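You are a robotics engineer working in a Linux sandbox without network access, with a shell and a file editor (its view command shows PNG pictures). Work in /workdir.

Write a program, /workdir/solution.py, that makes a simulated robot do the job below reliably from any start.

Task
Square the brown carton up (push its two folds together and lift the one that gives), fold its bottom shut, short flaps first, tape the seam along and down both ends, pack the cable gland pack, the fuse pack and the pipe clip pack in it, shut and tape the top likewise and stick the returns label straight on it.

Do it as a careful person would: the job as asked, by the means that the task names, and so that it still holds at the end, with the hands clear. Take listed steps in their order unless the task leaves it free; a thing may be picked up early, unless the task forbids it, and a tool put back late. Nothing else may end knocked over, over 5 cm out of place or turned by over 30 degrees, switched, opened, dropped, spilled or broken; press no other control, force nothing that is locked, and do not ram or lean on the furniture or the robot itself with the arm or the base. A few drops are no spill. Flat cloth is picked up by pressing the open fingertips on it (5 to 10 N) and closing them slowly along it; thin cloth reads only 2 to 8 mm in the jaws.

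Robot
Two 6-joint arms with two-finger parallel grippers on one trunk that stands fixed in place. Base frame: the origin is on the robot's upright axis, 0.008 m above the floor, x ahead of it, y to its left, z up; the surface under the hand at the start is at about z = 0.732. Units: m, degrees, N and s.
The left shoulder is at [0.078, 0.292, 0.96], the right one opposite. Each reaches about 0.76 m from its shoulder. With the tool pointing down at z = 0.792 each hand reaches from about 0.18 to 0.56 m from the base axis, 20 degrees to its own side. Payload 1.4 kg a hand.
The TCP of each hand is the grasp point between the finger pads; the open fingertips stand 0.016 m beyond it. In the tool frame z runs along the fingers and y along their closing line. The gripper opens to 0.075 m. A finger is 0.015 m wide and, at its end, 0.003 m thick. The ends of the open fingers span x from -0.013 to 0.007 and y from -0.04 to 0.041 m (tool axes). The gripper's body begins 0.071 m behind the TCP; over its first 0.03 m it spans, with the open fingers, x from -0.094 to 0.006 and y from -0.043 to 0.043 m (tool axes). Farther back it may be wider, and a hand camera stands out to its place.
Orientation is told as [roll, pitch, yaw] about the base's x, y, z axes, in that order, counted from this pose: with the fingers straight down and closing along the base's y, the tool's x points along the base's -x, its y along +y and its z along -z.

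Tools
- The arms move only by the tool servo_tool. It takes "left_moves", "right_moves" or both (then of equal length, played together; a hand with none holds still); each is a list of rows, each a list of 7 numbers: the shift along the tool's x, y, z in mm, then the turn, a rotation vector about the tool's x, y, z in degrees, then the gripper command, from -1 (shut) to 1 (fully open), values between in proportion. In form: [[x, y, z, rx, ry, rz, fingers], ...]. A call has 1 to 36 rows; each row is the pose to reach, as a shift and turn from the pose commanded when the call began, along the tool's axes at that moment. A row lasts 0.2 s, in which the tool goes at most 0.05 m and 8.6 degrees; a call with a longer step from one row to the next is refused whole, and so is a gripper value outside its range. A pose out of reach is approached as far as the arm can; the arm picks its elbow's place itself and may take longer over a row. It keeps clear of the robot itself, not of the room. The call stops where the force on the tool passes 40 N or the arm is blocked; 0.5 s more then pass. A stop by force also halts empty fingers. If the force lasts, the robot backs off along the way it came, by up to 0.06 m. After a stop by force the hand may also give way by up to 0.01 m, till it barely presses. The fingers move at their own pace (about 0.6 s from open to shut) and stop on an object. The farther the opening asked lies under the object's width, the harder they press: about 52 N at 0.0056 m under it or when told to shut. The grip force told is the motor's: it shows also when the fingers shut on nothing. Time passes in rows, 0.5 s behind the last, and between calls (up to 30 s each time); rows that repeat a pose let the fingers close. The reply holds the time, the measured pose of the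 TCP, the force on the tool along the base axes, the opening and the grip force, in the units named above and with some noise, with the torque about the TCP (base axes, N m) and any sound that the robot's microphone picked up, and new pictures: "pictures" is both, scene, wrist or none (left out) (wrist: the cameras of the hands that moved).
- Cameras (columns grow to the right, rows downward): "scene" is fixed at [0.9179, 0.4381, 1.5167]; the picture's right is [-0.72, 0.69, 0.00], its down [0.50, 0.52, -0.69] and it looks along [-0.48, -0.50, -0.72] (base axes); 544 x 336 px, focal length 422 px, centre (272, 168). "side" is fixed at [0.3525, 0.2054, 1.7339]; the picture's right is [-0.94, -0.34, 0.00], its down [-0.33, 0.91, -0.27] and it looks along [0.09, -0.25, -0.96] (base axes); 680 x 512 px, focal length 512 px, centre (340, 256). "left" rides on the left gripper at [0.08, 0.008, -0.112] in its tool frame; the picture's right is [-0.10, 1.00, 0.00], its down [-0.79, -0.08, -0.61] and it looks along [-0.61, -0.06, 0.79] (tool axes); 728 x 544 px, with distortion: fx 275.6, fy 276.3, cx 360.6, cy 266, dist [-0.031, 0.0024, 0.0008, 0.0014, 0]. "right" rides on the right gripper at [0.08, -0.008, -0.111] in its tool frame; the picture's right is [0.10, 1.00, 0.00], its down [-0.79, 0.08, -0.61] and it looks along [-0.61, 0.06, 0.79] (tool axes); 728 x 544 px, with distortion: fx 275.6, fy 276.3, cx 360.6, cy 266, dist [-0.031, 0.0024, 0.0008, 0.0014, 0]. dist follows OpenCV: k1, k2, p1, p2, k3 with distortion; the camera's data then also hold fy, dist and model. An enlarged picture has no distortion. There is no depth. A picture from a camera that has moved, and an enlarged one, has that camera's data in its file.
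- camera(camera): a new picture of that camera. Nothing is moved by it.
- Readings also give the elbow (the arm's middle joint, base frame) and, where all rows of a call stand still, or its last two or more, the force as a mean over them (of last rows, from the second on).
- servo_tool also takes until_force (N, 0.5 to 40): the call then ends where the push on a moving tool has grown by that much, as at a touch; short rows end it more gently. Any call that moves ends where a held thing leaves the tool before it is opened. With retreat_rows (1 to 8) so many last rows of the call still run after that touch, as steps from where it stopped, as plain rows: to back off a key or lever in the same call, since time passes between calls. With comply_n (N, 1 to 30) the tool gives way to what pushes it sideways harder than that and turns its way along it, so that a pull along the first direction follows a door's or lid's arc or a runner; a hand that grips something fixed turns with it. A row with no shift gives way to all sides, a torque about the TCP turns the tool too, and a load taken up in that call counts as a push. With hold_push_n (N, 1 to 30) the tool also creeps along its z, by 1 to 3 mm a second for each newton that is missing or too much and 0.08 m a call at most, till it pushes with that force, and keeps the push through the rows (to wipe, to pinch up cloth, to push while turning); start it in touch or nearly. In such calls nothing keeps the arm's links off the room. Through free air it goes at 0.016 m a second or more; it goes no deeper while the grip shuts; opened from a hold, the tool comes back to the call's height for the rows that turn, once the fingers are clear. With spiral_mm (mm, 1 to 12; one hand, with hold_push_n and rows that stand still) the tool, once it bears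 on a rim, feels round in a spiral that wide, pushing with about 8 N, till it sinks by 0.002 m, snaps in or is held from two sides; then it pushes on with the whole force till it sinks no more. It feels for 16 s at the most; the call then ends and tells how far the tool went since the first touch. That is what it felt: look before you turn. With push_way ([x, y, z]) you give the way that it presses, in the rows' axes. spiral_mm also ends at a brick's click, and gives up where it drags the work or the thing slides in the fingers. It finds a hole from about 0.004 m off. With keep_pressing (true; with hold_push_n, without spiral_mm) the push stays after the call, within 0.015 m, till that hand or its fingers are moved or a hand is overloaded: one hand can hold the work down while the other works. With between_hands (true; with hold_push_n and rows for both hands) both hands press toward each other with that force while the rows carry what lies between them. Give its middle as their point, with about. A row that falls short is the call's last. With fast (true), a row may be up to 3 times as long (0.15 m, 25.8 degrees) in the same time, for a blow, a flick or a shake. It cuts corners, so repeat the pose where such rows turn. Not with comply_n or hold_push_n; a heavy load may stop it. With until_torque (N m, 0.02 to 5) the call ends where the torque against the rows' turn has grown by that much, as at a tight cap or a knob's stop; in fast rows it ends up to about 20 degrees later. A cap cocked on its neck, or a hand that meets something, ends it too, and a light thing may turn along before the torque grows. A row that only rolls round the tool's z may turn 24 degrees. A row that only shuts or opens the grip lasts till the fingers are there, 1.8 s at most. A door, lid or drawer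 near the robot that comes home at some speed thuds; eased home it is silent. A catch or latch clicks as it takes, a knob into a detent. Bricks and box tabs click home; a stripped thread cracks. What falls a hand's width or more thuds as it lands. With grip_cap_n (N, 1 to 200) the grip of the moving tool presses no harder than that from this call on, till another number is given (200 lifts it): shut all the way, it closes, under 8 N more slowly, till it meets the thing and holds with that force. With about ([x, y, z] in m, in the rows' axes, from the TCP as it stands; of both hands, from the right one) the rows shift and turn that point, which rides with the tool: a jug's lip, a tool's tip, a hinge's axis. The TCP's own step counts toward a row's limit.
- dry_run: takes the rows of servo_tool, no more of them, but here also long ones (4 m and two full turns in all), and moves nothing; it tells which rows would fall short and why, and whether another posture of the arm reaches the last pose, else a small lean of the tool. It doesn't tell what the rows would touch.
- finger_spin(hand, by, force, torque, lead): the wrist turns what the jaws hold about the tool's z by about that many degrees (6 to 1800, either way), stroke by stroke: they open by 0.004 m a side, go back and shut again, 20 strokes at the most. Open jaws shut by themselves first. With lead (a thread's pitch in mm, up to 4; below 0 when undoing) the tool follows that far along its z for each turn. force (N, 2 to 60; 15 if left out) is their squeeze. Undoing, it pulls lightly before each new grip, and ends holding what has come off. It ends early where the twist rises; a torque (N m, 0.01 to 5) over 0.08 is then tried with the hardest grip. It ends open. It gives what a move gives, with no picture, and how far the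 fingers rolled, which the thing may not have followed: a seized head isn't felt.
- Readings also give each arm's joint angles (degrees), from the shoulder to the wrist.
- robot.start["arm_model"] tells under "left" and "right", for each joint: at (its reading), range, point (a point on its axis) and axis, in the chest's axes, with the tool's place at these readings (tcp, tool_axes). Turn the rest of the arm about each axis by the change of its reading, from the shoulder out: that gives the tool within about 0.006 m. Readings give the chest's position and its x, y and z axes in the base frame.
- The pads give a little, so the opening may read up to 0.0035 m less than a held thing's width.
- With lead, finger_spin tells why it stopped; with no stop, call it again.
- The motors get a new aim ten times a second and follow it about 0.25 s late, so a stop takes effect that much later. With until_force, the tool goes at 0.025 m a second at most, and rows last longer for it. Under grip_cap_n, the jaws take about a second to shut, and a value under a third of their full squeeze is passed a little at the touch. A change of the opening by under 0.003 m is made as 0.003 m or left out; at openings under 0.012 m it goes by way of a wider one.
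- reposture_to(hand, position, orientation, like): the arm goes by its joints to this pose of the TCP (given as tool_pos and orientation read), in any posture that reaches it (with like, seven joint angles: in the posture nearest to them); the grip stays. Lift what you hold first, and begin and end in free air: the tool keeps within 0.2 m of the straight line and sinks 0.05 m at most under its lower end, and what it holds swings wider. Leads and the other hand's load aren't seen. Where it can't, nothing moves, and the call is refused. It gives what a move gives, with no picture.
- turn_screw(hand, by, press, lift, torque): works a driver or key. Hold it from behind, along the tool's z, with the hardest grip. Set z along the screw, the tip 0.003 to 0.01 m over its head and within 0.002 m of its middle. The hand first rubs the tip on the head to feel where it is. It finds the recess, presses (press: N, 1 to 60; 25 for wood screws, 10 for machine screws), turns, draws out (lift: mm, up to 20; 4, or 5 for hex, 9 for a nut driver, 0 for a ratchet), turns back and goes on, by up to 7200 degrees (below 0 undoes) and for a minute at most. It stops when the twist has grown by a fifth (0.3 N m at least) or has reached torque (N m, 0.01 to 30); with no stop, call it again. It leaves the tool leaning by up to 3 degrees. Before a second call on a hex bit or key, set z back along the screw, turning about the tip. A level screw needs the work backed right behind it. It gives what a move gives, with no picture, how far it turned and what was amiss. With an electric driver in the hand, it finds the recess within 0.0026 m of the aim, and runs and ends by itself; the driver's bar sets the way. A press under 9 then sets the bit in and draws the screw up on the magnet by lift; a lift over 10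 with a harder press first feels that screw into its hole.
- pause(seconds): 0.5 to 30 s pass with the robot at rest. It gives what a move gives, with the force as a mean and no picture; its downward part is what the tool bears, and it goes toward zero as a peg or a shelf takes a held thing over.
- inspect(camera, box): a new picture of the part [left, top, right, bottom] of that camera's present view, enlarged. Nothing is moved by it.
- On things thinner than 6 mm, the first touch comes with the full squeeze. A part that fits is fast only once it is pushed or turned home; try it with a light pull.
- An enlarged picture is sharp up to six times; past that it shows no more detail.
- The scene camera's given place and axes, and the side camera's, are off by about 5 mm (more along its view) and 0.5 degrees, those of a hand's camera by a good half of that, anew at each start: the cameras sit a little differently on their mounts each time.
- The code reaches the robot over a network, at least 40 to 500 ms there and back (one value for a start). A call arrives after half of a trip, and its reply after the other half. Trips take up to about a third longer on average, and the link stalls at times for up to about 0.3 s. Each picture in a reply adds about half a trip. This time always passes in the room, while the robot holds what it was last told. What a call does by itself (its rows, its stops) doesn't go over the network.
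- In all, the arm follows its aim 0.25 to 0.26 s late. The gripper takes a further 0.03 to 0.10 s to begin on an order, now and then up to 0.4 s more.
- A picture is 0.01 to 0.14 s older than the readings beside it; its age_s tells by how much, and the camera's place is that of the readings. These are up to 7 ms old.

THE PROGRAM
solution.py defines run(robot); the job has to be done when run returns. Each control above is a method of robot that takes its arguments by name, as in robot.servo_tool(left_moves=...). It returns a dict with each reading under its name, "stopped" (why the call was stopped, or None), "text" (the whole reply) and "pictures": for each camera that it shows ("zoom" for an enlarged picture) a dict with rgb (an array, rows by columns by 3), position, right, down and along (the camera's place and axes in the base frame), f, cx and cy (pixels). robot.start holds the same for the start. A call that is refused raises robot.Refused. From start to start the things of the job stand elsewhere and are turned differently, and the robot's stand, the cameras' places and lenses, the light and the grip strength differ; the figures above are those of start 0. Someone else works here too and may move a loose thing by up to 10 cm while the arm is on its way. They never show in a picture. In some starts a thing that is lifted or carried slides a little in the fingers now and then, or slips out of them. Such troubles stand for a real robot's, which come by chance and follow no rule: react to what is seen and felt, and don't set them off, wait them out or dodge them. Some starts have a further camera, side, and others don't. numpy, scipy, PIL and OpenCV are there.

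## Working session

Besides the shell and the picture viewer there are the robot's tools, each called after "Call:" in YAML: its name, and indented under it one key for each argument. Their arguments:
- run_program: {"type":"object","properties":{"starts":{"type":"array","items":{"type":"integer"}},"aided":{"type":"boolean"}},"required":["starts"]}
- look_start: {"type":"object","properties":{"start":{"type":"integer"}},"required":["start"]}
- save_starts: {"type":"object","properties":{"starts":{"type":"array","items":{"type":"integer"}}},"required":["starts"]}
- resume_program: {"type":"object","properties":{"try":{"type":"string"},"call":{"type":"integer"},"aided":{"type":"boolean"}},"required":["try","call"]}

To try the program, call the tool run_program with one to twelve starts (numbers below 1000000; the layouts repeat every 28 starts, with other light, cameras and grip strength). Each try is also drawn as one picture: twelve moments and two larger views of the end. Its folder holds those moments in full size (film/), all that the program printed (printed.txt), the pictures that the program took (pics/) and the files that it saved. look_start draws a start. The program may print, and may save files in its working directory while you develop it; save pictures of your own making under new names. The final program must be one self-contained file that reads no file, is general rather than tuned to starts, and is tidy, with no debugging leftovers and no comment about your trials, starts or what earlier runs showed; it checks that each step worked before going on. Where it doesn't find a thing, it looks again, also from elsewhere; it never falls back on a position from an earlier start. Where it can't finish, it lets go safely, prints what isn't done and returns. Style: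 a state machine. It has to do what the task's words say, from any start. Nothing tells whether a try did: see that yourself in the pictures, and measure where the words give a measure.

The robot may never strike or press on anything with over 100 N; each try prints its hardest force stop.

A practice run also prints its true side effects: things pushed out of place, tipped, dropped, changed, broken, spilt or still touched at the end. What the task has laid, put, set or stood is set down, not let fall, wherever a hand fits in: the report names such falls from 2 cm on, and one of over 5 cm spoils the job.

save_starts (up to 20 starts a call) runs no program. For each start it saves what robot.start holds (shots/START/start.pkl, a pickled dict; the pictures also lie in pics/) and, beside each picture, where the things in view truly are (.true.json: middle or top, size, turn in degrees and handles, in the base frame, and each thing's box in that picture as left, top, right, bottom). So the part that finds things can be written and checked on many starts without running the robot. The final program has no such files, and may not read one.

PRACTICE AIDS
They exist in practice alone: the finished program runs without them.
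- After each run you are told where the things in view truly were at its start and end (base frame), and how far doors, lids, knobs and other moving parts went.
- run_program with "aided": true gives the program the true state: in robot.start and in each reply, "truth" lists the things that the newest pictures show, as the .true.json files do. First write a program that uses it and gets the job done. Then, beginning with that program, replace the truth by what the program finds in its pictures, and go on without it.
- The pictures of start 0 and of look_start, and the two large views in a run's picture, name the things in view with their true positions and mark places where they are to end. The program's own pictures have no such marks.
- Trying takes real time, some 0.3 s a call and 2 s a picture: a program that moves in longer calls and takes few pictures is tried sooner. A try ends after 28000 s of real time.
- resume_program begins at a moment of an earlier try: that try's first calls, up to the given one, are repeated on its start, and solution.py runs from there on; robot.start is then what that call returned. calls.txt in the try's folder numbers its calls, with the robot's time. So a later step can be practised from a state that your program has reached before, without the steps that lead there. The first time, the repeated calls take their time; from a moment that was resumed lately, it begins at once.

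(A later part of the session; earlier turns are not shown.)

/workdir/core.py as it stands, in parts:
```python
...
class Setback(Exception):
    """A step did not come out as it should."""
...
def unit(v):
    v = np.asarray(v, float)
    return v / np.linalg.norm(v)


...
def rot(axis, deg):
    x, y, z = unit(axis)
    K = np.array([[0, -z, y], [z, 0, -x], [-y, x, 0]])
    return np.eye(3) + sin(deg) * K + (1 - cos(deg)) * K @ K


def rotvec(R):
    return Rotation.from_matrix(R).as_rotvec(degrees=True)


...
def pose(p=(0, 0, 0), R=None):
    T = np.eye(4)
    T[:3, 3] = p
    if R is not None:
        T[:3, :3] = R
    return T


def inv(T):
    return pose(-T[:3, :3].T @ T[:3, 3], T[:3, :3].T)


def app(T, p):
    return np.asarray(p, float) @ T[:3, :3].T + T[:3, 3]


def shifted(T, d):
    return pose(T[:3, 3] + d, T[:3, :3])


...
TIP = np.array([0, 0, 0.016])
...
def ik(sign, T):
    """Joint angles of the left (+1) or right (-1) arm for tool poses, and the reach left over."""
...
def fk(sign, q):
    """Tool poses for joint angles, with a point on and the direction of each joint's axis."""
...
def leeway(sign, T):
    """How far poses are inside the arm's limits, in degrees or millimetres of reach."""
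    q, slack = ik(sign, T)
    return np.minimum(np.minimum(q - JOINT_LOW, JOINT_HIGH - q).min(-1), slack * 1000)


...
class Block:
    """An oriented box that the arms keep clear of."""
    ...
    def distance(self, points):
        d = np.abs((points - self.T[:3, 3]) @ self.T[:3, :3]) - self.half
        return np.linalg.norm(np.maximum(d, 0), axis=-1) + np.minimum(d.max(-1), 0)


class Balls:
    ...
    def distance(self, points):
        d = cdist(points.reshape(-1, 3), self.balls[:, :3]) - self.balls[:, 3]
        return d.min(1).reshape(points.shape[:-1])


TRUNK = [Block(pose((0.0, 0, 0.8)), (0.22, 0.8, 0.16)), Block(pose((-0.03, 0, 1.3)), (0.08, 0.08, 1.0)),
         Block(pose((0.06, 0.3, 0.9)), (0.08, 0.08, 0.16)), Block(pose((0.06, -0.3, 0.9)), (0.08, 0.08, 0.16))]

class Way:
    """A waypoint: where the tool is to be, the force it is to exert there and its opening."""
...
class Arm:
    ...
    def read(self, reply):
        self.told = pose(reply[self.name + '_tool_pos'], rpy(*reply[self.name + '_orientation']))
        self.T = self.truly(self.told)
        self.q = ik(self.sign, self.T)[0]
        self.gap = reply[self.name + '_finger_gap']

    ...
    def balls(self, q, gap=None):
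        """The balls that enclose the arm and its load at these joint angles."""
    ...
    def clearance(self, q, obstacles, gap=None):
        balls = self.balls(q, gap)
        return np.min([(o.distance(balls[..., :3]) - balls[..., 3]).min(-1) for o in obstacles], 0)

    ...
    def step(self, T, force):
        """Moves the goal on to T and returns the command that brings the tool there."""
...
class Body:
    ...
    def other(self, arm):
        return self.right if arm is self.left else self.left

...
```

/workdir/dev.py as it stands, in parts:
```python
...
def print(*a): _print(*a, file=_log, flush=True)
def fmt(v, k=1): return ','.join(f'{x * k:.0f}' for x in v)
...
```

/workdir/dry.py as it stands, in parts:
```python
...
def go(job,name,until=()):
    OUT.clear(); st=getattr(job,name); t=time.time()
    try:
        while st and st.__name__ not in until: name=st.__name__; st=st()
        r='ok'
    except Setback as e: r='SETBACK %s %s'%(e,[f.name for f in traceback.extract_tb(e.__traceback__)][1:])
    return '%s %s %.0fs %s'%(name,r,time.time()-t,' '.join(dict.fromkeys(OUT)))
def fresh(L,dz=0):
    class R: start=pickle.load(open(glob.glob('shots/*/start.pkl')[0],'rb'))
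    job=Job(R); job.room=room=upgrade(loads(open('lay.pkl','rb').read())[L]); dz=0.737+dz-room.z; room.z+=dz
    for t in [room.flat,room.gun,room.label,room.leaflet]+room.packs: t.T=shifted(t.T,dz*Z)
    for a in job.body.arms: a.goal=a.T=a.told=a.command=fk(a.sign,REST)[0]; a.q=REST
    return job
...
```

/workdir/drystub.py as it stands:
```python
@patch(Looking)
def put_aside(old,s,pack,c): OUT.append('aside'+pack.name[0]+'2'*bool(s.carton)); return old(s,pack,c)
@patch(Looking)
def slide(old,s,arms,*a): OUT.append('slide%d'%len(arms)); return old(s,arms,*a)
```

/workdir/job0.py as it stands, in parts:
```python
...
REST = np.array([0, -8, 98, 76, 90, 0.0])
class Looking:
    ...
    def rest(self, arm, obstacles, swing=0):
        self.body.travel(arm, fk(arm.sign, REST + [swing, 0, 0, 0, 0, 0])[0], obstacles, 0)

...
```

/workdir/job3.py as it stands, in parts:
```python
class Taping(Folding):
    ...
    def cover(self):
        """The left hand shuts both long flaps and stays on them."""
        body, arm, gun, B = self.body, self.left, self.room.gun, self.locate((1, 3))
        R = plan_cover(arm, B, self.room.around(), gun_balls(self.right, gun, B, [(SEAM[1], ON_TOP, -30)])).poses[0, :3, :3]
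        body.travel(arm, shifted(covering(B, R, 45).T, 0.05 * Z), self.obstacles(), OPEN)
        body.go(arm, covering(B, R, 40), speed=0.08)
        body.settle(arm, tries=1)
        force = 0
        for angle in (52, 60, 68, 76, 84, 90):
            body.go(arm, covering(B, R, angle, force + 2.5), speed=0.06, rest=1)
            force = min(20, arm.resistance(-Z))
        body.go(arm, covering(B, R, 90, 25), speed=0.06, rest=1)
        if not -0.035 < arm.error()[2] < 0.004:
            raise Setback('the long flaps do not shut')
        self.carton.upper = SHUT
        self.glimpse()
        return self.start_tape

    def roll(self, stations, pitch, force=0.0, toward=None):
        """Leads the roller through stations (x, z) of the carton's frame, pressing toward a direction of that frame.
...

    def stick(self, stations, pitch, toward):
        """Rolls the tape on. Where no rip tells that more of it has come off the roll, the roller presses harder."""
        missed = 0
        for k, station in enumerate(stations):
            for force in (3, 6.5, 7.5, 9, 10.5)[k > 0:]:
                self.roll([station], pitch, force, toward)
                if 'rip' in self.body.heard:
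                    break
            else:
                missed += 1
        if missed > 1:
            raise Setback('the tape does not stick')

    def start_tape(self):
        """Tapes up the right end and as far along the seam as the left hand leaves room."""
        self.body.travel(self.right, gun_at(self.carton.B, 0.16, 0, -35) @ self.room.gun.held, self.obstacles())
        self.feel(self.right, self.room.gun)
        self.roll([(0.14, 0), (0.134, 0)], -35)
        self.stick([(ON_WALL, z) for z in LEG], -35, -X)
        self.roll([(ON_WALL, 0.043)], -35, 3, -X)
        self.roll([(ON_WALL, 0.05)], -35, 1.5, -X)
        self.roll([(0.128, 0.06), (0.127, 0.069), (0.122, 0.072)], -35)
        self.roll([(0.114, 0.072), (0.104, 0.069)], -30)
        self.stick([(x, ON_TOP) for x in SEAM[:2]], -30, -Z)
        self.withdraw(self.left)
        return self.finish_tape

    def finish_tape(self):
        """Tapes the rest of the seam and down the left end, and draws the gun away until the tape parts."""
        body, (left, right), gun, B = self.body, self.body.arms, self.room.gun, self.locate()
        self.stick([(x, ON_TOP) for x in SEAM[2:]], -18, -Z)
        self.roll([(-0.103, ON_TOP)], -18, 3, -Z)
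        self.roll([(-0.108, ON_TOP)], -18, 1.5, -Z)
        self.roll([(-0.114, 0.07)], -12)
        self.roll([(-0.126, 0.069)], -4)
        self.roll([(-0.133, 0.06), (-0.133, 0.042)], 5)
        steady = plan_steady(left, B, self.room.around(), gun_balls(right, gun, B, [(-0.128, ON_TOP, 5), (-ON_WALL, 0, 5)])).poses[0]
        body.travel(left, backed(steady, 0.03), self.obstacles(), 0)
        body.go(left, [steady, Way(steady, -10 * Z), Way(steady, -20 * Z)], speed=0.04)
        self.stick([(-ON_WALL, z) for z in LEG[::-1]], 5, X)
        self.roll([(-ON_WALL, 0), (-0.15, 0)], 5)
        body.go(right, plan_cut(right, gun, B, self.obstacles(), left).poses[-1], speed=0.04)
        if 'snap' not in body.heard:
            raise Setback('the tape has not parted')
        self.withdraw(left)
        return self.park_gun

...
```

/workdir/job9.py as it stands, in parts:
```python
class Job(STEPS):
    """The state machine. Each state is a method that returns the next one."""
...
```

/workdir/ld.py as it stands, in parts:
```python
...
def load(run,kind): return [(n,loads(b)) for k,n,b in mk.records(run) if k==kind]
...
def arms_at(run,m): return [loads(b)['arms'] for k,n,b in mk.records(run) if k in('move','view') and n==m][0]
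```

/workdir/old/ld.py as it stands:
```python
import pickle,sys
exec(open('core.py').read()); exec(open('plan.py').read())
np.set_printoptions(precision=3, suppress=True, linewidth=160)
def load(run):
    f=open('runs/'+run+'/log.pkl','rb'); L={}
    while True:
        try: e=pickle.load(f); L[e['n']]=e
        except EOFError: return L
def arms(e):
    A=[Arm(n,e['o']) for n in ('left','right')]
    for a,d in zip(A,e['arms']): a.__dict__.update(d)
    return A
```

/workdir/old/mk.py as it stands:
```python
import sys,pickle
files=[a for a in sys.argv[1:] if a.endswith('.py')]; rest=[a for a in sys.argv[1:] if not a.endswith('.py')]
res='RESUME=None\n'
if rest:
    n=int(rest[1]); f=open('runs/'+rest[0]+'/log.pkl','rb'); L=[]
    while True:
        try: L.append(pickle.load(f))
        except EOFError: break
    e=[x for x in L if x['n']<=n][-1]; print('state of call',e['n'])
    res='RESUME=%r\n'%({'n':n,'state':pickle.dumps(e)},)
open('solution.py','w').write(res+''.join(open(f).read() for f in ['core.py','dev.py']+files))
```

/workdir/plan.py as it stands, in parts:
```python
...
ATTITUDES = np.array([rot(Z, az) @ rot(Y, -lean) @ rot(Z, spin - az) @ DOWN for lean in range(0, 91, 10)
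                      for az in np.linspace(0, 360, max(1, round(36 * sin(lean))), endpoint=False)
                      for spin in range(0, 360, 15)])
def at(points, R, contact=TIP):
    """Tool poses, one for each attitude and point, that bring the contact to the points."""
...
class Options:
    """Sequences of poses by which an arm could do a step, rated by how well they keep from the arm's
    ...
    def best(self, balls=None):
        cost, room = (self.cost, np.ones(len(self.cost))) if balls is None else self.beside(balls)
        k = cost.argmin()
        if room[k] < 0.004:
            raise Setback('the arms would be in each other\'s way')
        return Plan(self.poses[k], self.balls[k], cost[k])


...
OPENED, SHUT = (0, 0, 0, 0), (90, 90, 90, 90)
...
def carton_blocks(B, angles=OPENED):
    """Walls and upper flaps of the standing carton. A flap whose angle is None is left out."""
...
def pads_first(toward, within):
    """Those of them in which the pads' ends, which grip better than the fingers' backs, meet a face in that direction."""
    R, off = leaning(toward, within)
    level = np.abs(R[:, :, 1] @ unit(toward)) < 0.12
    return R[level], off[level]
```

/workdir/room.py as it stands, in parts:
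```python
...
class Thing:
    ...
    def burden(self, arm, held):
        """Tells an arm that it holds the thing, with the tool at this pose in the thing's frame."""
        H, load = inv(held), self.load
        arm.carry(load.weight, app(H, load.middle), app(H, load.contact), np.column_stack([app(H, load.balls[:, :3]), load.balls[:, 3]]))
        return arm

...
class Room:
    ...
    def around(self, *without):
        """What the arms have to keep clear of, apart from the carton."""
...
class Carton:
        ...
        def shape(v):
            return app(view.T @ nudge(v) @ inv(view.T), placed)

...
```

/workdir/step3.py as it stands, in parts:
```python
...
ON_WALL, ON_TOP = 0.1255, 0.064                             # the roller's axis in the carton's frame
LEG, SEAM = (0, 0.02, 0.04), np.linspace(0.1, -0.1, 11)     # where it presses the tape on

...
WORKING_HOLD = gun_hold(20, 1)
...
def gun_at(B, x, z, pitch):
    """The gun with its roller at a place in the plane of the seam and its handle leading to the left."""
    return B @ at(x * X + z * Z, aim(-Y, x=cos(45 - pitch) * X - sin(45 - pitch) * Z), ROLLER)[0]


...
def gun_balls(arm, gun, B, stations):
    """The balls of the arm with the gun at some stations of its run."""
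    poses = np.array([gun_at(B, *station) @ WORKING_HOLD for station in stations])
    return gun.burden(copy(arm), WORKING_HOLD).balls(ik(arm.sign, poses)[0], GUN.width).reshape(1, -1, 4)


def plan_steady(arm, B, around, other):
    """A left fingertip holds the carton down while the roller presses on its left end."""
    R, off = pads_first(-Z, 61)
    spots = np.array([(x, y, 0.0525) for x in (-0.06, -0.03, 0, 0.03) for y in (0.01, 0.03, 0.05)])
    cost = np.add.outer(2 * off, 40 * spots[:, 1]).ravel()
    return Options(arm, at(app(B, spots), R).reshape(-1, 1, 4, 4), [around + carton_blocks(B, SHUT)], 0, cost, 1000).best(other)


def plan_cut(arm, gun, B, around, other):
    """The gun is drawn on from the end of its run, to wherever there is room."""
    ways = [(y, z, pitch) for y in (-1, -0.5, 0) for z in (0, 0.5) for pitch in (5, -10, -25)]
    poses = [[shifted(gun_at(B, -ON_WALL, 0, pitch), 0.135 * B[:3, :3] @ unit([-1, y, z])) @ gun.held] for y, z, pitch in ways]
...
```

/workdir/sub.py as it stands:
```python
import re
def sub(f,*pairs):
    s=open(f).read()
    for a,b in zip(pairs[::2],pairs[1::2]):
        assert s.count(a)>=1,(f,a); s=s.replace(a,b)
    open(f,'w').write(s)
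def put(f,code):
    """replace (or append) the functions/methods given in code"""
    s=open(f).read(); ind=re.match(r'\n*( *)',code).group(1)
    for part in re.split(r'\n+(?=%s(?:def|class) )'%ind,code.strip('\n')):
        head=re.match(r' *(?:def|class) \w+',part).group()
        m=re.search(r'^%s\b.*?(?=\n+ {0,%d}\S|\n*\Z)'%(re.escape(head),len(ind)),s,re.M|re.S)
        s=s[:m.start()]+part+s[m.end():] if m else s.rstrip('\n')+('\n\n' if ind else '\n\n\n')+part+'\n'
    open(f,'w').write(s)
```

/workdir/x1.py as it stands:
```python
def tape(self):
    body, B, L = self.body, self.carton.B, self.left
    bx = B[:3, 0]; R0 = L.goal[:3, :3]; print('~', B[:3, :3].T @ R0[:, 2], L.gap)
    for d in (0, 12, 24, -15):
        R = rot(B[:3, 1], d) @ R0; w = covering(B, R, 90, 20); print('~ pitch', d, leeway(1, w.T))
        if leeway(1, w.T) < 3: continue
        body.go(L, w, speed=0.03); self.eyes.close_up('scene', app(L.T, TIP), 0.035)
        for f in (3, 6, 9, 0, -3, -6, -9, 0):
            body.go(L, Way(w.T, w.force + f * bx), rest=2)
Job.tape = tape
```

```bash
cd /workdir && cat > t.py <<'E'
import sys; sys.argv=sys.argv[:1]
exec(open('dry.py').read())
j=fresh(0); l,r=j.body.arms; rng=np.random.default_rng(1); l.gap=r.gap=0.0
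def rnd(s,lo,hi):
    while 1:
        T=at(rng.uniform(lo,hi),ATTITUDES[rng.integers(len(ATTITUDES))])[0]
        if leeway(s,T)>10: return ik(s,T)[0]
def D(ql,qr):
    a,b=l.balls(ql),r.balls(qr); return cdist(a[:,:3],b[:,:3])-a[:,3:]-b[:,3]
cls=np.r_[[0]*20,[1]*19,[2]*4,[3]*5]; cnt={}; P=[]; q0=REST+[10,0,0,0,0,0]; ts=np.linspace(0,1,60); t0=time.time()
while time.time()-t0<150:
    a,b=rnd(1,[.15,-.35,.76],[.65,.35,1.1]),rnd(-1,[.15,-.35,.76],[.65,.35,1.1])
    if not -0.06<D(a,b).min()<-0.015: continue
    A,Bq=q0+ts[:,None]*(a-q0),q0+ts[:,None]*(b-q0)
    if min(l.clearance(A,TRUNK).min(),r.clearance(Bq,TRUNK).min())<0.02: continue
    c=np.array([D(x,y).min() for x,y in zip(A,Bq)]); k1=np.argmax(c<0.06); k2=np.argmax(c<-0.03) or 59; k=np.argmax(c<0.01)
    d=D(A[k],Bq[k]); key=tuple(sorted(cls[list(np.unravel_index(d.argmin(),d.shape))]))
    if cnt.get(key,0)>=45: continue
    cnt[key]=cnt.get(key,0)+1; P.append(('arm',a.round(1).tolist(),b.round(1).tolist(),float(ts[max(k1-1,1)]),float(ts[k2])))
n=0
while n<250:
    b=rnd(-1,[0,-.6,.75],[.4,.3,1.2]); Bq=q0+ts[:,None]*(b-q0); c=r.clearance(Bq,TRUNK)
    if not c[-1]<-0.02 or min(D(q0,y).min() for y in Bq[::4])<0.06: continue
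    n+=1; P.append(('body',q0.tolist(),b.round(1).tolist(),float(ts[max(np.argmax(c<0.05)-1,1)]),float(ts[np.argmax(c<-0.05) or 59])))
_print({tuple(map(int,k)):v for k,v in cnt.items()})
open('x1.py','w').write('PROBES=%r\n'%P+'''
def survey(self):
    q0=REST+[10,0,0,0,0,0]; out=[]
    for arm in self.body.arms: self.rest(arm, [], 10)
    for kind,a,b,t1,t2 in PROBES:
        ts=np.r_[np.linspace(0,t1,7)[1:-1],np.linspace(t1,t2,31)]; mv={}; Q=[]
        for arm,q in zip(self.body.arms,(a,b)):
            Q.append(q0+ts[:,None]*(q-q0)); mv[arm.name+'_moves']=[[*(1000*M[:3,3]).tolist(),*rotvec(M[:3,:3]).tolist(),-1] for M in inv(arm.command)@fk(arm.sign,Q[-1])[0]]
        try: o=self.body.robot.dry_run(**mv)['text']
        except Exception as e: o='REF '+str(e)
        out.append((kind,np.array(Q),o))
    pickle.dump(out,open('probe.pkl','wb'))
Job.survey=survey
''')
E
python3 t.py; python3 mk.py x1.py
```

```text
{(0, 2): 45, (0, 1): 45, (2, 2): 45, (0, 0): 45, (1, 1): 45, (1, 2): 45, (1, 3): 45, (2, 3): 45, (0, 3): 45, (3, 3): 2}
```

Call:
run_program:
  starts: [47]
  aided: true

```text
start 47: the program ran to its end; ended at 214 s after 659 calls; force stops 0; side effects: none; picture: runs/084_start47/film.png
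truly, at the start (base frame, m): brown carton middle [0.483, -0.108, 0.741], turned -93.0 degrees; cable gland pack middle [0.333, 0.147, 0.759], turned -81.0 degrees; brown carton inside top [0.438, -0.106, 0.818], turned -93.0 degrees; fuse pack middle [0.45, 0.123, 0.749], turned -141.0 degrees; pipe clip pack middle [0.387, 0.307, 0.758], turned -129.0 degrees; returns label middle [0.557, 0.201, 0.814], turned -91.0 degrees; brown carton left bottom flap middle [0.399, -0.069, 0.747], turned to 0.0 degrees (shut 90.0, open 0.0); brown carton front bottom flap middle [0.394, -0.104, 0.741], turned to 0.0 degrees (shut 90.0, open 0.0); brown carton back bottom flap middle [0.387, -0.254, 0.75], turned to 0.0 degrees (shut 90.0, open 0.0); brown carton left wall middle [0.484, -0.073, 0.747], turned to 2.0 degrees (shut 90.0, open 0.0); brown carton right bottom flap middle [0.389, -0.289, 0.744], turned to -0.0 degrees (shut 90.0, open 0.0); brown carton back wall middle [0.476, -0.258, 0.75], turned to 178.0 degrees (shut 90.0, open 0.0); brown carton right wall middle [0.474, -0.293, 0.744], turned to 2.0 degrees (shut 90.0, open 0.0); brown carton left top flap middle [0.569, -0.077, 0.747], turned to 0.0 degrees (shut 90.0, open 0.0); brown carton front top flap middle [0.571, -0.112, 0.741], turned to 0.0 degrees (shut 90.0, open 0.0); brown carton back top flap middle [0.565, -0.262, 0.75], turned to 0.0 degrees (shut 90.0, open 0.0)
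truly, at the end (base frame, m): brown carton middle [0.483, -0.108, 0.741], turned -93.0 degrees; cable gland pack middle [0.333, 0.147, 0.759], turned -81.0 degrees; brown carton inside top [0.438, -0.106, 0.818], turned -93.0 degrees; fuse pack middle [0.45, 0.123, 0.749], turned -141.0 degrees; pipe clip pack middle [0.387, 0.307, 0.758], turned -129.0 degrees; returns label middle [0.557, 0.201, 0.814], turned -91.0 degrees; brown carton back bottom flap middle [0.387, -0.254, 0.75], turned to 0.0 degrees (shut 90.0, open 0.0); brown carton right bottom flap middle [0.389, -0.289, 0.744], turned to -0.0 degrees (shut 90.0, open 0.0); brown carton back wall middle [0.476, -0.258, 0.75], turned to 178.0 degrees (shut 90.0, open 0.0); brown carton right wall middle [0.474, -0.293, 0.744], turned to 2.0 degrees (shut 90.0, open 0.0); brown carton front bottom flap middle [0.394, -0.104, 0.741], turned to 0.0 degrees (shut 90.0, open 0.0); brown carton left bottom flap middle [0.399, -0.069, 0.747], turned to 0.0 degrees (shut 90.0, open 0.0); label feeder middle [0.583, 0.2, 0.777], turned -91.0 degrees; brown carton left wall middle [0.484, -0.073, 0.747], turned to 2.0 degrees (shut 90.0, open 0.0); brown carton back top flap middle [0.565, -0.262, 0.75], turned to 0.0 degrees (shut 90.0, open 0.0); brown carton right top flap middle [0.559, -0.297, 0.744], turned to -0.0 degrees (shut 90.0, open 0.0)
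truly, parts that move: brown carton left bottom flap turns from 90 (shut) to 0 (open) degrees: 0 at the start, 0 to 0 on the way, 0 at the end; brown carton front bottom flap turns from 90 (shut) to 0 (open) degrees: 0 at the start, 0 to 0 on the way, 0 at the end; brown carton back bottom flap turns from 90 (shut) to 0 (open) degrees: 0 at the start, 0 to 0 on the way, 0 at the end; brown carton left wall turns from 90 (shut) to 0 (open) degrees: 2 at the start, 2 to 2 on the way, 2 at the end; brown carton right bottom flap turns from 90 (shut) to 0 (open) degrees: -0 at the start, -0 to -0 on the way, -0 at the end; brown carton back wall turns from 90 (shut) to 0 (open) degrees: 178 at the start, 178 to 178 on the way, 178 at the end; brown carton right wall turns from 90 (shut) to 0 (open) degrees: 2 at the start, 2 to 2 on the way, 2 at the end; brown carton left top flap turns from 90 (shut) to 0 (open) degrees: 0 at the start, 0 to 0 on the way, 0 at the end
```

```bash
cd /workdir && python3 -c "
import pickle
P=pickle.load(open('runs/084_start47/probe.pkl','rb'))
for k in (0,50,500): print(P[k][2][:420].replace('\n',' / '),'\n')
import re,collections
print(collections.Counter(tuple(sorted(set(re.findall('would meet [a-z\' ]+',p[2])))) for p in P))"
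```

```text
every row is in reach 

right hand would fall short: row 28, 29, 30, 31, 32, 33, 34, 35, 36 (row 28: the arm would meet the other arm; short by 0.003 m and 0.0 degrees; another posture of the arm reaches the last pose) 

every row is in reach 

Counter({(): 291, ("would meet the robot's body",): 233, ('would meet the other arm',): 132, ('would meet the other arm', "would meet the robot's body"): 1})
```

```bash
cd /workdir && cat > g.py <<'E'
import sys; sys.argv=sys.argv[:1]
exec(open('dry.py').read()); print=_print
j=fresh(0); l,r=j.body.arms; l.gap=r.gap=0.0
P=pickle.load(open('runs/084_start47/probe.pkl','rb'))
def D(ql,qr):
    a,b=l.balls(ql),r.balls(qr); return cdist(a[:,:3],b[:,:3])-a[:,3:]-b[:,3]
cls=np.r_[[0]*20,[1]*19,[2]*4,[3]*5]
S=[(kind,Q,min([int(m) for m in re.findall(r'\(row (\d+): the arm would meet',o)]+[99])-1) for kind,Q,o in P]
E
cat > t.py <<'E'
exec(open('g.py').read())
import collections; R=collections.defaultdict(list); F=collections.defaultdict(list)
for kind,Q,k in S:
    kk=min(k,35)
    if kind=='arm': d=D(Q[0,kk],Q[1,kk]); key=tuple(map(int,sorted(cls[list(np.unravel_index(d.argmin(),d.shape))])))
    else: b=r.balls(Q[1,kk]); d=np.array([t.distance(b[:,:3])-b[:,3] for t in TRUNK]); i,m=np.unravel_index(d.argmin(),d.shape); key=('T%d'%i,int(cls[m]))
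    (R if k<36 else F)[key].append(d.min()*1000)
for k in sorted(set(R)|set(F),key=str): print(k,'blocked',len(R[k]),R[k] and np.percentile(R[k],[0,25,50,75,100]).round(),'free',len(F[k]),F[k] and np.percentile(F[k],[0,50,100]).round())
E
python3 t.py
```

```text
('T0', 0) blocked 85 [-23.   3.  33.  49.  57.] free 1 [-40. -40. -40.]
('T0', 1) blocked 78 [-28.   2.  19.  40.  48.] free 0 []
('T0', 2) blocked 7 [ 5. 21. 29. 38. 48.] free 0 []
('T1', 0) blocked 1 [-33. -33. -33. -33. -33.] free 0 []
('T1', 1) blocked 21 [-51. -41. -37. -33. -24.] free 4 [-46. -32. -21.]
('T1', 2) blocked 24 [-52. -48. -43. -34. -28.] free 9 [-51. -35. -25.]
('T1', 3) blocked 7 [-56. -53. -52. -28.  26.] free 3 [-50. -37. -21.]
('T3', 0) blocked 1 [-0. -0. -0. -0. -0.] free 0 []
('T3', 1) blocked 9 [ 6. 16. 35. 42. 49.] free 0 []
(0, 0) blocked 1 [-19. -19. -19. -19. -19.] free 3 [-22. -21. -21.]
(0, 1) blocked 11 [-30. -28. -22. -16.  -2.] free 28 [-39. -30. -16.]
(0, 2) blocked 19 [-17. -12.  -5.   3.   6.] free 27 [-38. -33. -16.]
(0, 3) blocked 15 [-22. -16.  -9.  -6.   2.] free 38 [-40. -31. -17.]
(1, 1) blocked 11 [-30. -26. -24. -20.  -5.] free 33 [-37. -32. -16.]
(1, 2) blocked 25 [-28. -17. -14. -11.   4.] free 51 [-39. -33. -16.]
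(1, 3) blocked 15 [-28. -23. -13.  -5.  10.] free 24 [-40. -32. -15.]
(2, 2) blocked 11 [-26. -23. -17. -11.   1.] free 36 [-39. -34. -25.]
(2, 3) blocked 23 [-42. -22. -14.  -6.   5.] free 33 [-42. -32. -15.]
(3, 3) blocked 2 [-20. -19. -18. -16. -15.] free 1 [-30. -30. -30.]
```

```bash
cd /workdir && cat > t.py <<'E'
exec(open('g.py').read())
a,b=arms_at('083_start47',253); print('cmd',D(ik(1,a.command)[0],ik(-1,b.command)[0]).min(),'act',D(a.q,b.q).min(), b.command[:3,3]-b.T[:3,3], b.weight, a.shift,b.shift)
pts=[]
for kind,Q,k in S:
    if kind=='body' and k<36:
        bb=r.balls(Q[1,k]); d=np.array([t.distance(bb[:,:3])-bb[:,3] for t in TRUNK]); i,m=np.unravel_index(d.argmin(),d.shape)
        if i!=1: pts.append((k,i,*(bb[m]*1000),d.min()*1000))
pts=np.array(pts); print((pts[:,0]<=5).sum(),len(pts))
print(' | '.join(fmt(p) for p in pts[np.argsort(pts[:,4])][::4]))
E
python3 t.py
```

```text
cmd 0.028269096949943714 act 0.0327798892750147 [ 0.006 -0.001  0.018] 4.3 [0.002 0.002 0.002] [-0.002 -0.002  0.   ]
14 180
11,0,148,-356,773,5,33 | 13,0,95,-438,793,5,33 | 5,0,161,-435,804,5,57 | 6,0,165,-167,813,5,50 | 6,0,165,-193,823,5,50 | 6,0,164,-367,828,5,49 | 5,0,167,-34,832,5,52 | 9,0,170,117,835,17,43 | 5,0,166,-169,838,5,51 | 5,0,167,-150,845,5,52 | 12,0,105,-436,852,5,31 | 6,0,164,-345,854,5,49 | 8,0,171,-106,858,18,43 | 8,0,160,-135,861,5,45 | 9,0,150,-244,862,5,35 | 9,0,158,79,863,5,43 | 7,0,167,-121,864,8,49 | 29,0,100,90,865,5,-15 | 5,0,165,-419,866,8,50 | 18,0,146,161,870,18,18 | 23,0,106,-82,871,18,-22 | 23,0,76,-162,873,14,-21 | 29,0,111,-395,875,17,-16 | 23,0,121,-381,877,17,-6 | 22,0,108,12,878,18,-20 | 28,0,97,-179,880,18,-18 | 16,0,128,-398,881,17,1 | 24,0,100,85,883,18,-15 | 11,0,150,-118,887,9,32 | 15,0,143,-88,889,18,17 | 7,0,175,-151,890,18,48 |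 14,0,93,-233,892,5,7 | 17,0,162,-161,893,34,20 | 15,0,123,-106,895,9,11 | 14,0,159,-6,897,34,18 | 13,0,135,-49,899,14,17 | 12,0,127,-274,901,5,21 | 12,0,143,-84,902,18,22 | 13,0,89,-445,906,17,34 | 18,0,66,-185,910,17,13 | 17,0,134,114,920,34,12 | 10,0,182,20,928,46,40 | 11,0,163,148,933,46,29 | 22,3,124,-320,963,18,6 | 9,3,149,-373,985,17,43
```

```bash
cd /workdir && cat > t.py <<'E'
from sub import *
sub('core.py','''Block(pose((0.0, 0, 0.8)), (0.22, 0.8, 0.16))''','''Block(pose((0.0, 0, 0.78)), (0.31, 0.86, 0.16))''','(0.08, 0.08, 0.16)','(0.13, 0.13, 0.2)')
put('step3.py','''
def plan_steady(arm, B, around, other):
    """A left fingertip holds the carton down while the roller presses on its left end. The nearer to the middle, the
    less the carton turns, but the elbow needs ample room, since it is commanded lower than it stands."""
    R, off = pads_first(-Z, 51)
    spots = np.array([(x, y, 0.0525) for x in (-0.09, -0.07, -0.05, -0.03) for y in (0.03, 0.045, 0.06)])
    cost = np.add.outer(2 * off, 25 * spots[:, 1] - 15 * spots[:, 0]).ravel()
    raised = other[:, other[0, :, 2] > B[2, 3] + 0.17] + [0, 0, 0.04, 0.015]
    options = Options(arm, at(app(B, spots), R).reshape(-1, 1, 4, 4), [around + carton_blocks(B, SHUT)], 0, cost, 1000)
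    return options.best(np.hstack([other, raised]))
''')
exec(open('g.py').read())
W=pickle.load(open('works.pkl','rb')); W[19]=pose([.426,-.141,W[19][2,3]],rot(Z,-45));W[20]=pose([.46,-.14,W[19][2,3]],rot(Z,-44))
for L in (19,20,0,8,27):
  j=fresh(L); arm=j.left; arm.gap=0; r.gap=0.022
  for h in (0.1265,0.0545):
    B=shifted(W[L],h*Z); st=[(-0.133,0.042,5),(-ON_WALL,0,5)]
    g=gun_balls(j.right,j.room.gun,B,st)
    try:
        p=plan_steady(arm,B,j.room.around(),g); b=p.balls[0]; d=cdist(b[:,:3],g[0,:,:3])-b[:,3:]-g[0,:,3]
        R=j.room.gun.burden(copy(j.right),WORKING_HOLD); c=[D(ik(1,copy(arm).step(p.poses[0],-17*Z))[0],ik(-1,R.step(gun_at(B,*s)@WORKING_HOLD,0*Z))[0]).min() for s in st]
        print(L,h,'all%.0f cmd %s at %s z%s lw%.0f'%(d.min()*1000,fmt(c,1000),fmt(app(inv(B)@p.poses[0],TIP)[:2],1000),fmt(B[:3,:3].T@p.poses[0,:3,2],10),leeway(1,p.poses[0])))
    except Setback as e: print(L,h,e)
E
python3 t.py
```

```text
19 0.1265 all49 cmd 69,72 at -50,60 z3,-6,-8 lw24
19 0.0545 all30 cmd 53,71 at -30,45 z5,-5,-6 lw50
20 0.1265 all49 cmd 63,65 at -70,60 z3,-6,-8 lw16
20 0.0545 all20 cmd 33,55 at -30,30 z5,-6,-6 lw49
0 0.1265 all42 cmd 35,51 at -90,60 z5,-6,-6 lw18
0 0.0545 all21 cmd 37,64 at -90,45 z3,-4,-9 lw14
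8 0.1265 all36 cmd 39,59 at -90,60 z3,-4,-9 lw15
8 0.0545 all26 cmd 50,69 at -50,60 z6,-5,-6 lw47
27 0.1265 all30 cmd 35,44 at -90,60 z5,-6,-6 lw15
27 0.0545 all45 cmd 42,52 at -90,60 z5,-6,-6 lw15
```

```bash
cd /workdir && cat > t.py <<'E'
from sub import *
put('job3.py','''
    def stick(self, stations, pitch, toward):
        """Rolls the tape on. Where no rip tells that more of it has come off the roll, the roller rubs harder."""
        missed, ahead = 0, unit(np.subtract(stations[1], stations[0]))
        self.roll(stations[:1], pitch, 3, toward)
        for station in stations['rip' in self.body.heard:]:
            for lead, force in ((0.002, 6), (0.005, 6.5), (0.007, 6.5), (0, 8), (-0.004, 8), (0.003, 9.5)):
                self.roll([station + lead * ahead], pitch, force, toward)
                if 'rip' in self.body.heard:
                    break
            else:
                missed += 1
        if missed > 1:
            raise Setback('the tape does not stick')
''')
sub('job3.py','[(-0.128, ON_TOP, 5), (-ON_WALL, 0, 5)]','[(-0.133, 0.042, 5), (-ON_WALL, 0, 5)]',
'''        body.go(left, [steady, Way(steady, -10 * Z), Way(steady, -20 * Z)], speed=0.04)
''','''        if not body.go(left, [steady, Way(steady, -9 * Z), Way(steady, -17 * Z)], speed=0.04):
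            raise Setback('the carton cannot be held')
''')
sub('step3.py','(0, 0.02, 0.04), np','(0, 0.02, 0.038), np')
E
python3 t.py && python3 dry.py 083_start47 finish_tape && python3 mk.py until=fold_short_flaps 083_start47 finish_tape
```

```text
press_label ok 4s 
resume 083_start47 234
```

Call:
resume_program:
  try: "083_start47"
  call: 234
  aided: true

```text
start 47: the program ran to its end; ended at 486 s after 58 calls; force stops 0; side effects: pk gun is still touched; picture: runs/085_start47/film.png
truly, at the start (base frame, m): brown carton middle [0.483, -0.108, 0.741], turned -93.0 degrees; cable gland pack middle [0.333, 0.147, 0.759], turned -81.0 degrees; brown carton inside top [0.438, -0.106, 0.818], turned -93.0 degrees; fuse pack middle [0.45, 0.123, 0.749], turned -141.0 degrees; pipe clip pack middle [0.387, 0.307, 0.758], turned -129.0 degrees; returns label middle [0.557, 0.201, 0.814], turned -91.0 degrees; brown carton left bottom flap middle [0.399, -0.069, 0.747], turned to 0.0 degrees (shut 90.0, open 0.0); brown carton front bottom flap middle [0.394, -0.104, 0.741], turned to 0.0 degrees (shut 90.0, open 0.0); brown carton back bottom flap middle [0.387, -0.254, 0.75], turned to 0.0 degrees (shut 90.0, open 0.0); brown carton left wall middle [0.484, -0.073, 0.747], turned to 2.0 degrees (shut 90.0, open 0.0); brown carton right bottom flap middle [0.389, -0.289, 0.744], turned to -0.0 degrees (shut 90.0, open 0.0); brown carton back wall middle [0.476, -0.258, 0.75], turned to 178.0 degrees (shut 90.0, open 0.0); brown carton right wall middle [0.474, -0.293, 0.744], turned to 2.0 degrees (shut 90.0, open 0.0); brown carton left top flap middle [0.569, -0.077, 0.747], turned to 0.0 degrees (shut 90.0, open 0.0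); brown carton front top flap middle [0.571, -0.112, 0.741], turned to 0.0 degrees (shut 90.0, open 0.0); brown carton back top flap middle [0.565, -0.262, 0.75], turned to 0.0 degrees (shut 90.0, open 0.0)
truly, at the end (base frame, m): brown carton middle [0.375, -0.193, 0.866], turned -45.0 degrees; cable gland pack middle [0.333, 0.147, 0.759], turned -81.0 degrees; brown carton inside top [0.43, -0.139, 0.91], turned -45.0 degrees; fuse pack middle [0.45, 0.123, 0.749], turned -141.0 degrees; pipe clip pack middle [0.387, 0.307, 0.758], turned -129.0 degrees; returns label middle [0.557, 0.201, 0.814], turned -91.0 degrees; blue tape gun middle [0.34, -0.063, 1.079], turned -58.0 degrees; brown carton left bottom flap middle [0.379, -0.09, 0.912], turned to 90.0 degrees (shut 90.0, open 0.0); brown carton left wall middle [0.354, -0.061, 0.866], turned to 87.4 degrees (shut 90.0, open 0.0); brown carton back bottom flap middle [0.462, -0.116, 0.92], turned to 84.2 degrees (shut 90.0, open 0.0); brown carton front bottom flap middle [0.403, -0.166, 0.916], turned to 90.3 degrees (shut 90.0, open 0.0); brown carton back wall middle [0.489, -0.09, 0.866], turned to 92.6 degrees (shut 90.0, open 0.0); brown carton right bottom flap middle [0.485, -0.193, 0.912], turned to 90.0 degrees (shut 90.0, open 0.0); brown carton left top flap middle [0.354, -0.061, 0.781], turned to -0.0 degrees (shut 90.0, open 0.0); brown carton right wall middle [0.511, -0.221, 0.866], turned to 87.4 degrees (shut 90.0, open 0.0); brown carton front top flap middle [0.375, -0.193, 0.777], turned to 0.3 degrees (shut 90.0, open 0.0)
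truly, parts that move: brown carton left bottom flap turns from 90 (shut) to 0 (open) degrees: 0 at the start, 0 to 90 on the way, 90 at the end; brown carton front bottom flap turns from 90 (shut) to 0 (open) degrees: 0 at the start, 0 to 90.3 on the way, 90.3 at the end; brown carton back bottom flap turns from 90 (shut) to 0 (open) degrees: 0 at the start, 0 to 90.3 on the way, 84.2 at the end; brown carton left wall turns from 90 (shut) to 0 (open) degrees: 2 at the start, 2 to 87.5 on the way, 87.4 at the end; brown carton right bottom flap turns from 90 (shut) to 0 (open) degrees: -0 at the start, -0 to 90 on the way, 90 at the end; brown carton back wall turns from 90 (shut) to 0 (open) degrees: 178 at the start, 92.5 to 178 on the way, 92.6 at the end; brown carton right wall turns from 90 (shut) to 0 (open) degrees: 2 at the start, 2 to 87.5 on the way, 87.4 at the end; brown carton left top flap turns from 90 (shut) to 0 (open) degrees: 0 at the start, 0 to 0 on the way, -0 at the end
```

```bash
cd /workdir && ./lg 085_47 finish_tape end e | cut -c1-7000
```

```text
= 234 finish_tape 88s wall 87 bbf=85 fbf=90 lbf=90 rbf=90 @432,-142,866 y-45 t90 | ~ 237 carton True 3 share 0.92 426,-141,865 y-45.2 c88 90,90,90,90 w87 bb85 fb90 lb90 rb90 @432,-142,866 y-45 t90 | 238 roll r8,-3,7 bb77 fb83 rb89 | 239 r-3,1,0 bb81 fb86 rb90 | 240 r-1,-2,-1 bb82 fb87 | 241 r0,-3,-1 fb88 | 242 r-5,1,-5 bb84 fb90 | 243 r-4,5,-5 bt2 | 244 r-1,1,-5 | 245 r6,-4,-2 bb83 fb89 | 246 r1,-2,-2 | 247 r1,-2,-2 | 248 r-3,1,-5 bb84 bt2 fb90 | 249 r-6,4,-5 | 250 r-1,1,-5 | 251 r7,-5,-3 bb83 | 252 r0,-2,-3 fb89 | 253 r1,-2,-3 | 254 r-4,1,-4 bb84 fb90 | 255 r-4,5,-4 bt2 | 256 r0,1,-5 | 257 r6,-5,-2 bb83 fb89 | 258 r0,-1,-2 | 259 r1,-3,-2 | 260 r-4,1,-4 bb84 fb90 | 261 r-5,3,-4 bt2 | 262 r-2,0,-5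 | 263 r6,-5,-3 | 264 r3,-2,-3 | 265 r0,-1,-3 | 266 r-3,3,-4 | 267 r-3,6,-4 @433,-140,866 | 268 r-1,2,-5 @432,-142,866 | 269 r6,-8,-2 bb83 fb89 | 270 r0,-4,-2 | 271 r1,-4,-3 | 272 r-4,0,-4 bb84 fb90 | 273 r-4,3,-4 bt2 | 274 r-1,0,-4 | 275 r7,-5,-3 | 276 r1,-1,-3 | 277 r0,-1,-3 | 278 r-4,3,-4 bt2 | 279 r-3,6,-4 @433,-140,866 | 280 r0,2,-4 @432,-142,866 | 281 r6,-7,-3 | 282 r1,-4,-3 | 283 r2,-5,-3 | 284 r-4,2,-3 | 285 r-4,6,-4 | 286 r0,2,-4 | 287 r5,-5,-2 bt2 | 288 r1,-3,-2 @432,-140,866 | 289 r-1,0,-2 @429,-138,870 | 290 r-4,2,-3 @430,-140,868 | 291 r-3,1,-3 @432,-142,866 | 292 r1,-1,-4 | !SETBACK 292 the tape does not stick ['finish_tape:1958', 'stick:1939'] | = end 292 188s wall 87 bbf=84 fbf=90 lbf=90 rbf=90 @432,-142,866 y-45 t90
```

```bash
cd /workdir && ls runs/085_start47/pics | tr '\n' ' '; python3 -c "
import cv2,numpy as np,glob
o=[]
for f in ['runs/083_start47/pics/276_zoom.png',sorted(glob.glob('runs/085_start47/pics/*_zoom.png'))[0]]:
    a=cv2.imread(f); h,w=a.shape[:2]; k=w/500
    o+=[cv2.resize(a[int(100*k):int(220*k),int(250*k):int(370*k)],(300,300),interpolation=cv2.INTER_CUBIC)]
b=cv2.imread(sorted(glob.glob('runs/085_start47/film/*'))[-1]); o.append(cv2.resize(b[100:300,200:480],(420,300)))
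cv2.imwrite('v/m.png',np.hstack(o))"
```

```text
277_zoom.json 277_zoom.png 278_zoom.json 278_zoom.png 279_left.json 279_left.png 
```

View /workdir/v/m.png

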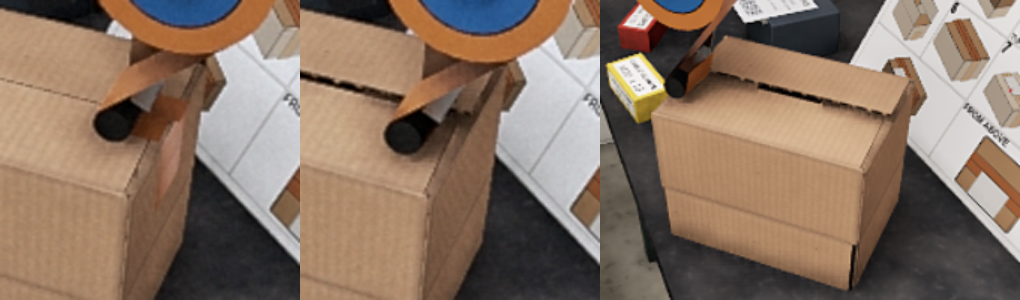

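```bash
cd /workdir && cat > t.py <<'E'
from sub import *
sub('job3.py','[(SEAM[1], ON_TOP, -30)]','[(SEAM[2], ON_TOP, -35)]',
'''(0.122, 0.072)], -35)
        self.roll([(0.114, 0.072), (0.104, 0.069)], -30)
        self.stick([(x, ON_TOP) for x in SEAM[:2]], -30, -Z)''','''(0.118, 0.072), (0.102, 0.069)], -35)
        self.stick([(x, ON_TOP) for x in SEAM[:3]], -35, -Z)''','SEAM[2:]','SEAM[3:]',
'''        if missed > 1:
            raise Setback('the tape does''','''            if missed > 1:
                raise Setback('the tape does''')
E
python3 t.py && python3 dry.py 076_start47 cover && python3 mk.py until=fold_short_flaps 076_start47 cover
```

```text
press_label ok 5s 
resume 076_start47 196
```

Call:
resume_program:
  try: "076_start47"
  call: 196
  aided: true

```text
start 47: the program ran to its end; ended at 766 s after 252 calls; force stops 0; side effects: none; picture: runs/086_start47/film.png
truly, at the start (base frame, m): brown carton middle [0.483, -0.108, 0.741], turned -93.0 degrees; cable gland pack middle [0.333, 0.147, 0.759], turned -81.0 degrees; brown carton inside top [0.438, -0.106, 0.818], turned -93.0 degrees; fuse pack middle [0.45, 0.123, 0.749], turned -141.0 degrees; pipe clip pack middle [0.387, 0.307, 0.758], turned -129.0 degrees; returns label middle [0.557, 0.201, 0.814], turned -91.0 degrees; brown carton left bottom flap middle [0.399, -0.069, 0.747], turned to 0.0 degrees (shut 90.0, open 0.0); brown carton front bottom flap middle [0.394, -0.104, 0.741], turned to 0.0 degrees (shut 90.0, open 0.0); brown carton back bottom flap middle [0.387, -0.254, 0.75], turned to 0.0 degrees (shut 90.0, open 0.0); brown carton left wall middle [0.484, -0.073, 0.747], turned to 2.0 degrees (shut 90.0, open 0.0); brown carton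 right bottom flap middle [0.389, -0.289, 0.744], turned to -0.0 degrees (shut 90.0, open 0.0); brown carton back wall middle [0.476, -0.258, 0.75], turned to 178.0 degrees (shut 90.0, open 0.0); brown carton right wall middle [0.474, -0.293, 0.744], turned to 2.0 degrees (shut 90.0, open 0.0); brown carton left top flap middle [0.569, -0.077, 0.747], turned to 0.0 degrees (shut 90.0, open 0.0); brown carton front top flap middle [0.571, -0.112, 0.741], turned to 0.0 degrees (shut 90.0, open 0.0); brown carton back top flap middle [0.565, -0.262, 0.75], turned to 0.0 degrees (shut 90.0, open 0.0)
truly, at the end (base frame, m): brown carton middle [0.491, -0.086, 0.792], turned -49.0 degrees; cable gland pack middle [0.488, -0.147, 0.766], turned -49.0 degrees; brown carton inside top [0.434, -0.136, 0.747], turned -49.0 degrees; fuse pack middle [0.474, -0.183, 0.796], turned 130.0 degrees; pipe clip pack middle [0.445, -0.194, 0.765], turned 131.0 degrees; returns label middle [0.557, 0.201, 0.814], turned -91.0 degrees; brown carton back top flap middle [0.38, -0.191, 0.88], turned to -0.6 degrees (shut 90.0, open 0.0); brown carton right top flap middle [0.509, -0.223, 0.877], turned to -0.0 degrees (shut 90.0, open 0.0); brown carton front top flap middle [0.491, -0.086, 0.88], turned to 1.0 degrees (shut 90.0, open 0.0); brown carton left top flap middle [0.362, -0.054, 0.877], turned to -0.0 degrees (shut 90.0, open 0.0); brown carton back wall middle [0.38, -0.191, 0.792], turned to 92.6 degrees (shut 90.0, open 0.0); brown carton right wall middle [0.509, -0.223, 0.792], turned to 87.4 degrees (shut 90.0, open 0.0); brown carton left wall middle [0.362, -0.054, 0.792], turned to 87.4 degrees (shut 90.0, open 0.0); brown carton back bottom flap middle [0.409,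 -0.166, 0.741], turned to 90.2 degrees (shut 90.0, open 0.0); brown carton right bottom flap middle [0.483, -0.195, 0.745], turned to 89.9 degrees (shut 90.0, open 0.0); brown carton front bottom flap middle [0.463, -0.111, 0.741], turned to 90.2 degrees (shut 90.0, open 0.0)
truly, parts that move: brown carton left bottom flap turns from 90 (shut) to 0 (open) degrees: 0 at the start, 0 to 90 on the way, 89.9 at the end; brown carton front bottom flap turns from 90 (shut) to 0 (open) degrees: 0 at the start, 0 to 90.3 on the way, 90.2 at the end; brown carton back bottom flap turns from 90 (shut) to 0 (open) degrees: 0 at the start, 0 to 90.3 on the way, 90.2 at the end; brown carton left wall turns from 90 (shut) to 0 (open) degrees: 2 at the start, 2 to 87.5 on the way, 87.4 at the end; brown carton right bottom flap turns from 90 (shut) to 0 (open) degrees: -0 at the start, -0 to 90 on the way, 89.9 at the end; brown carton back wall turns from 90 (shut) to 0 (open) degrees: 178 at the start, 92.5 to 178 on the way, 92.6 at the end; brown carton right wall turns from 90 (shut) to 0 (open) degrees: 2 at the start, 2 to 87.5 on the way, 87.4 at the end; brown carton left top flap turns from 90 (shut) to 0 (open) degrees: 0 at the start, 0 to 0 on the way, -0 at the end
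```

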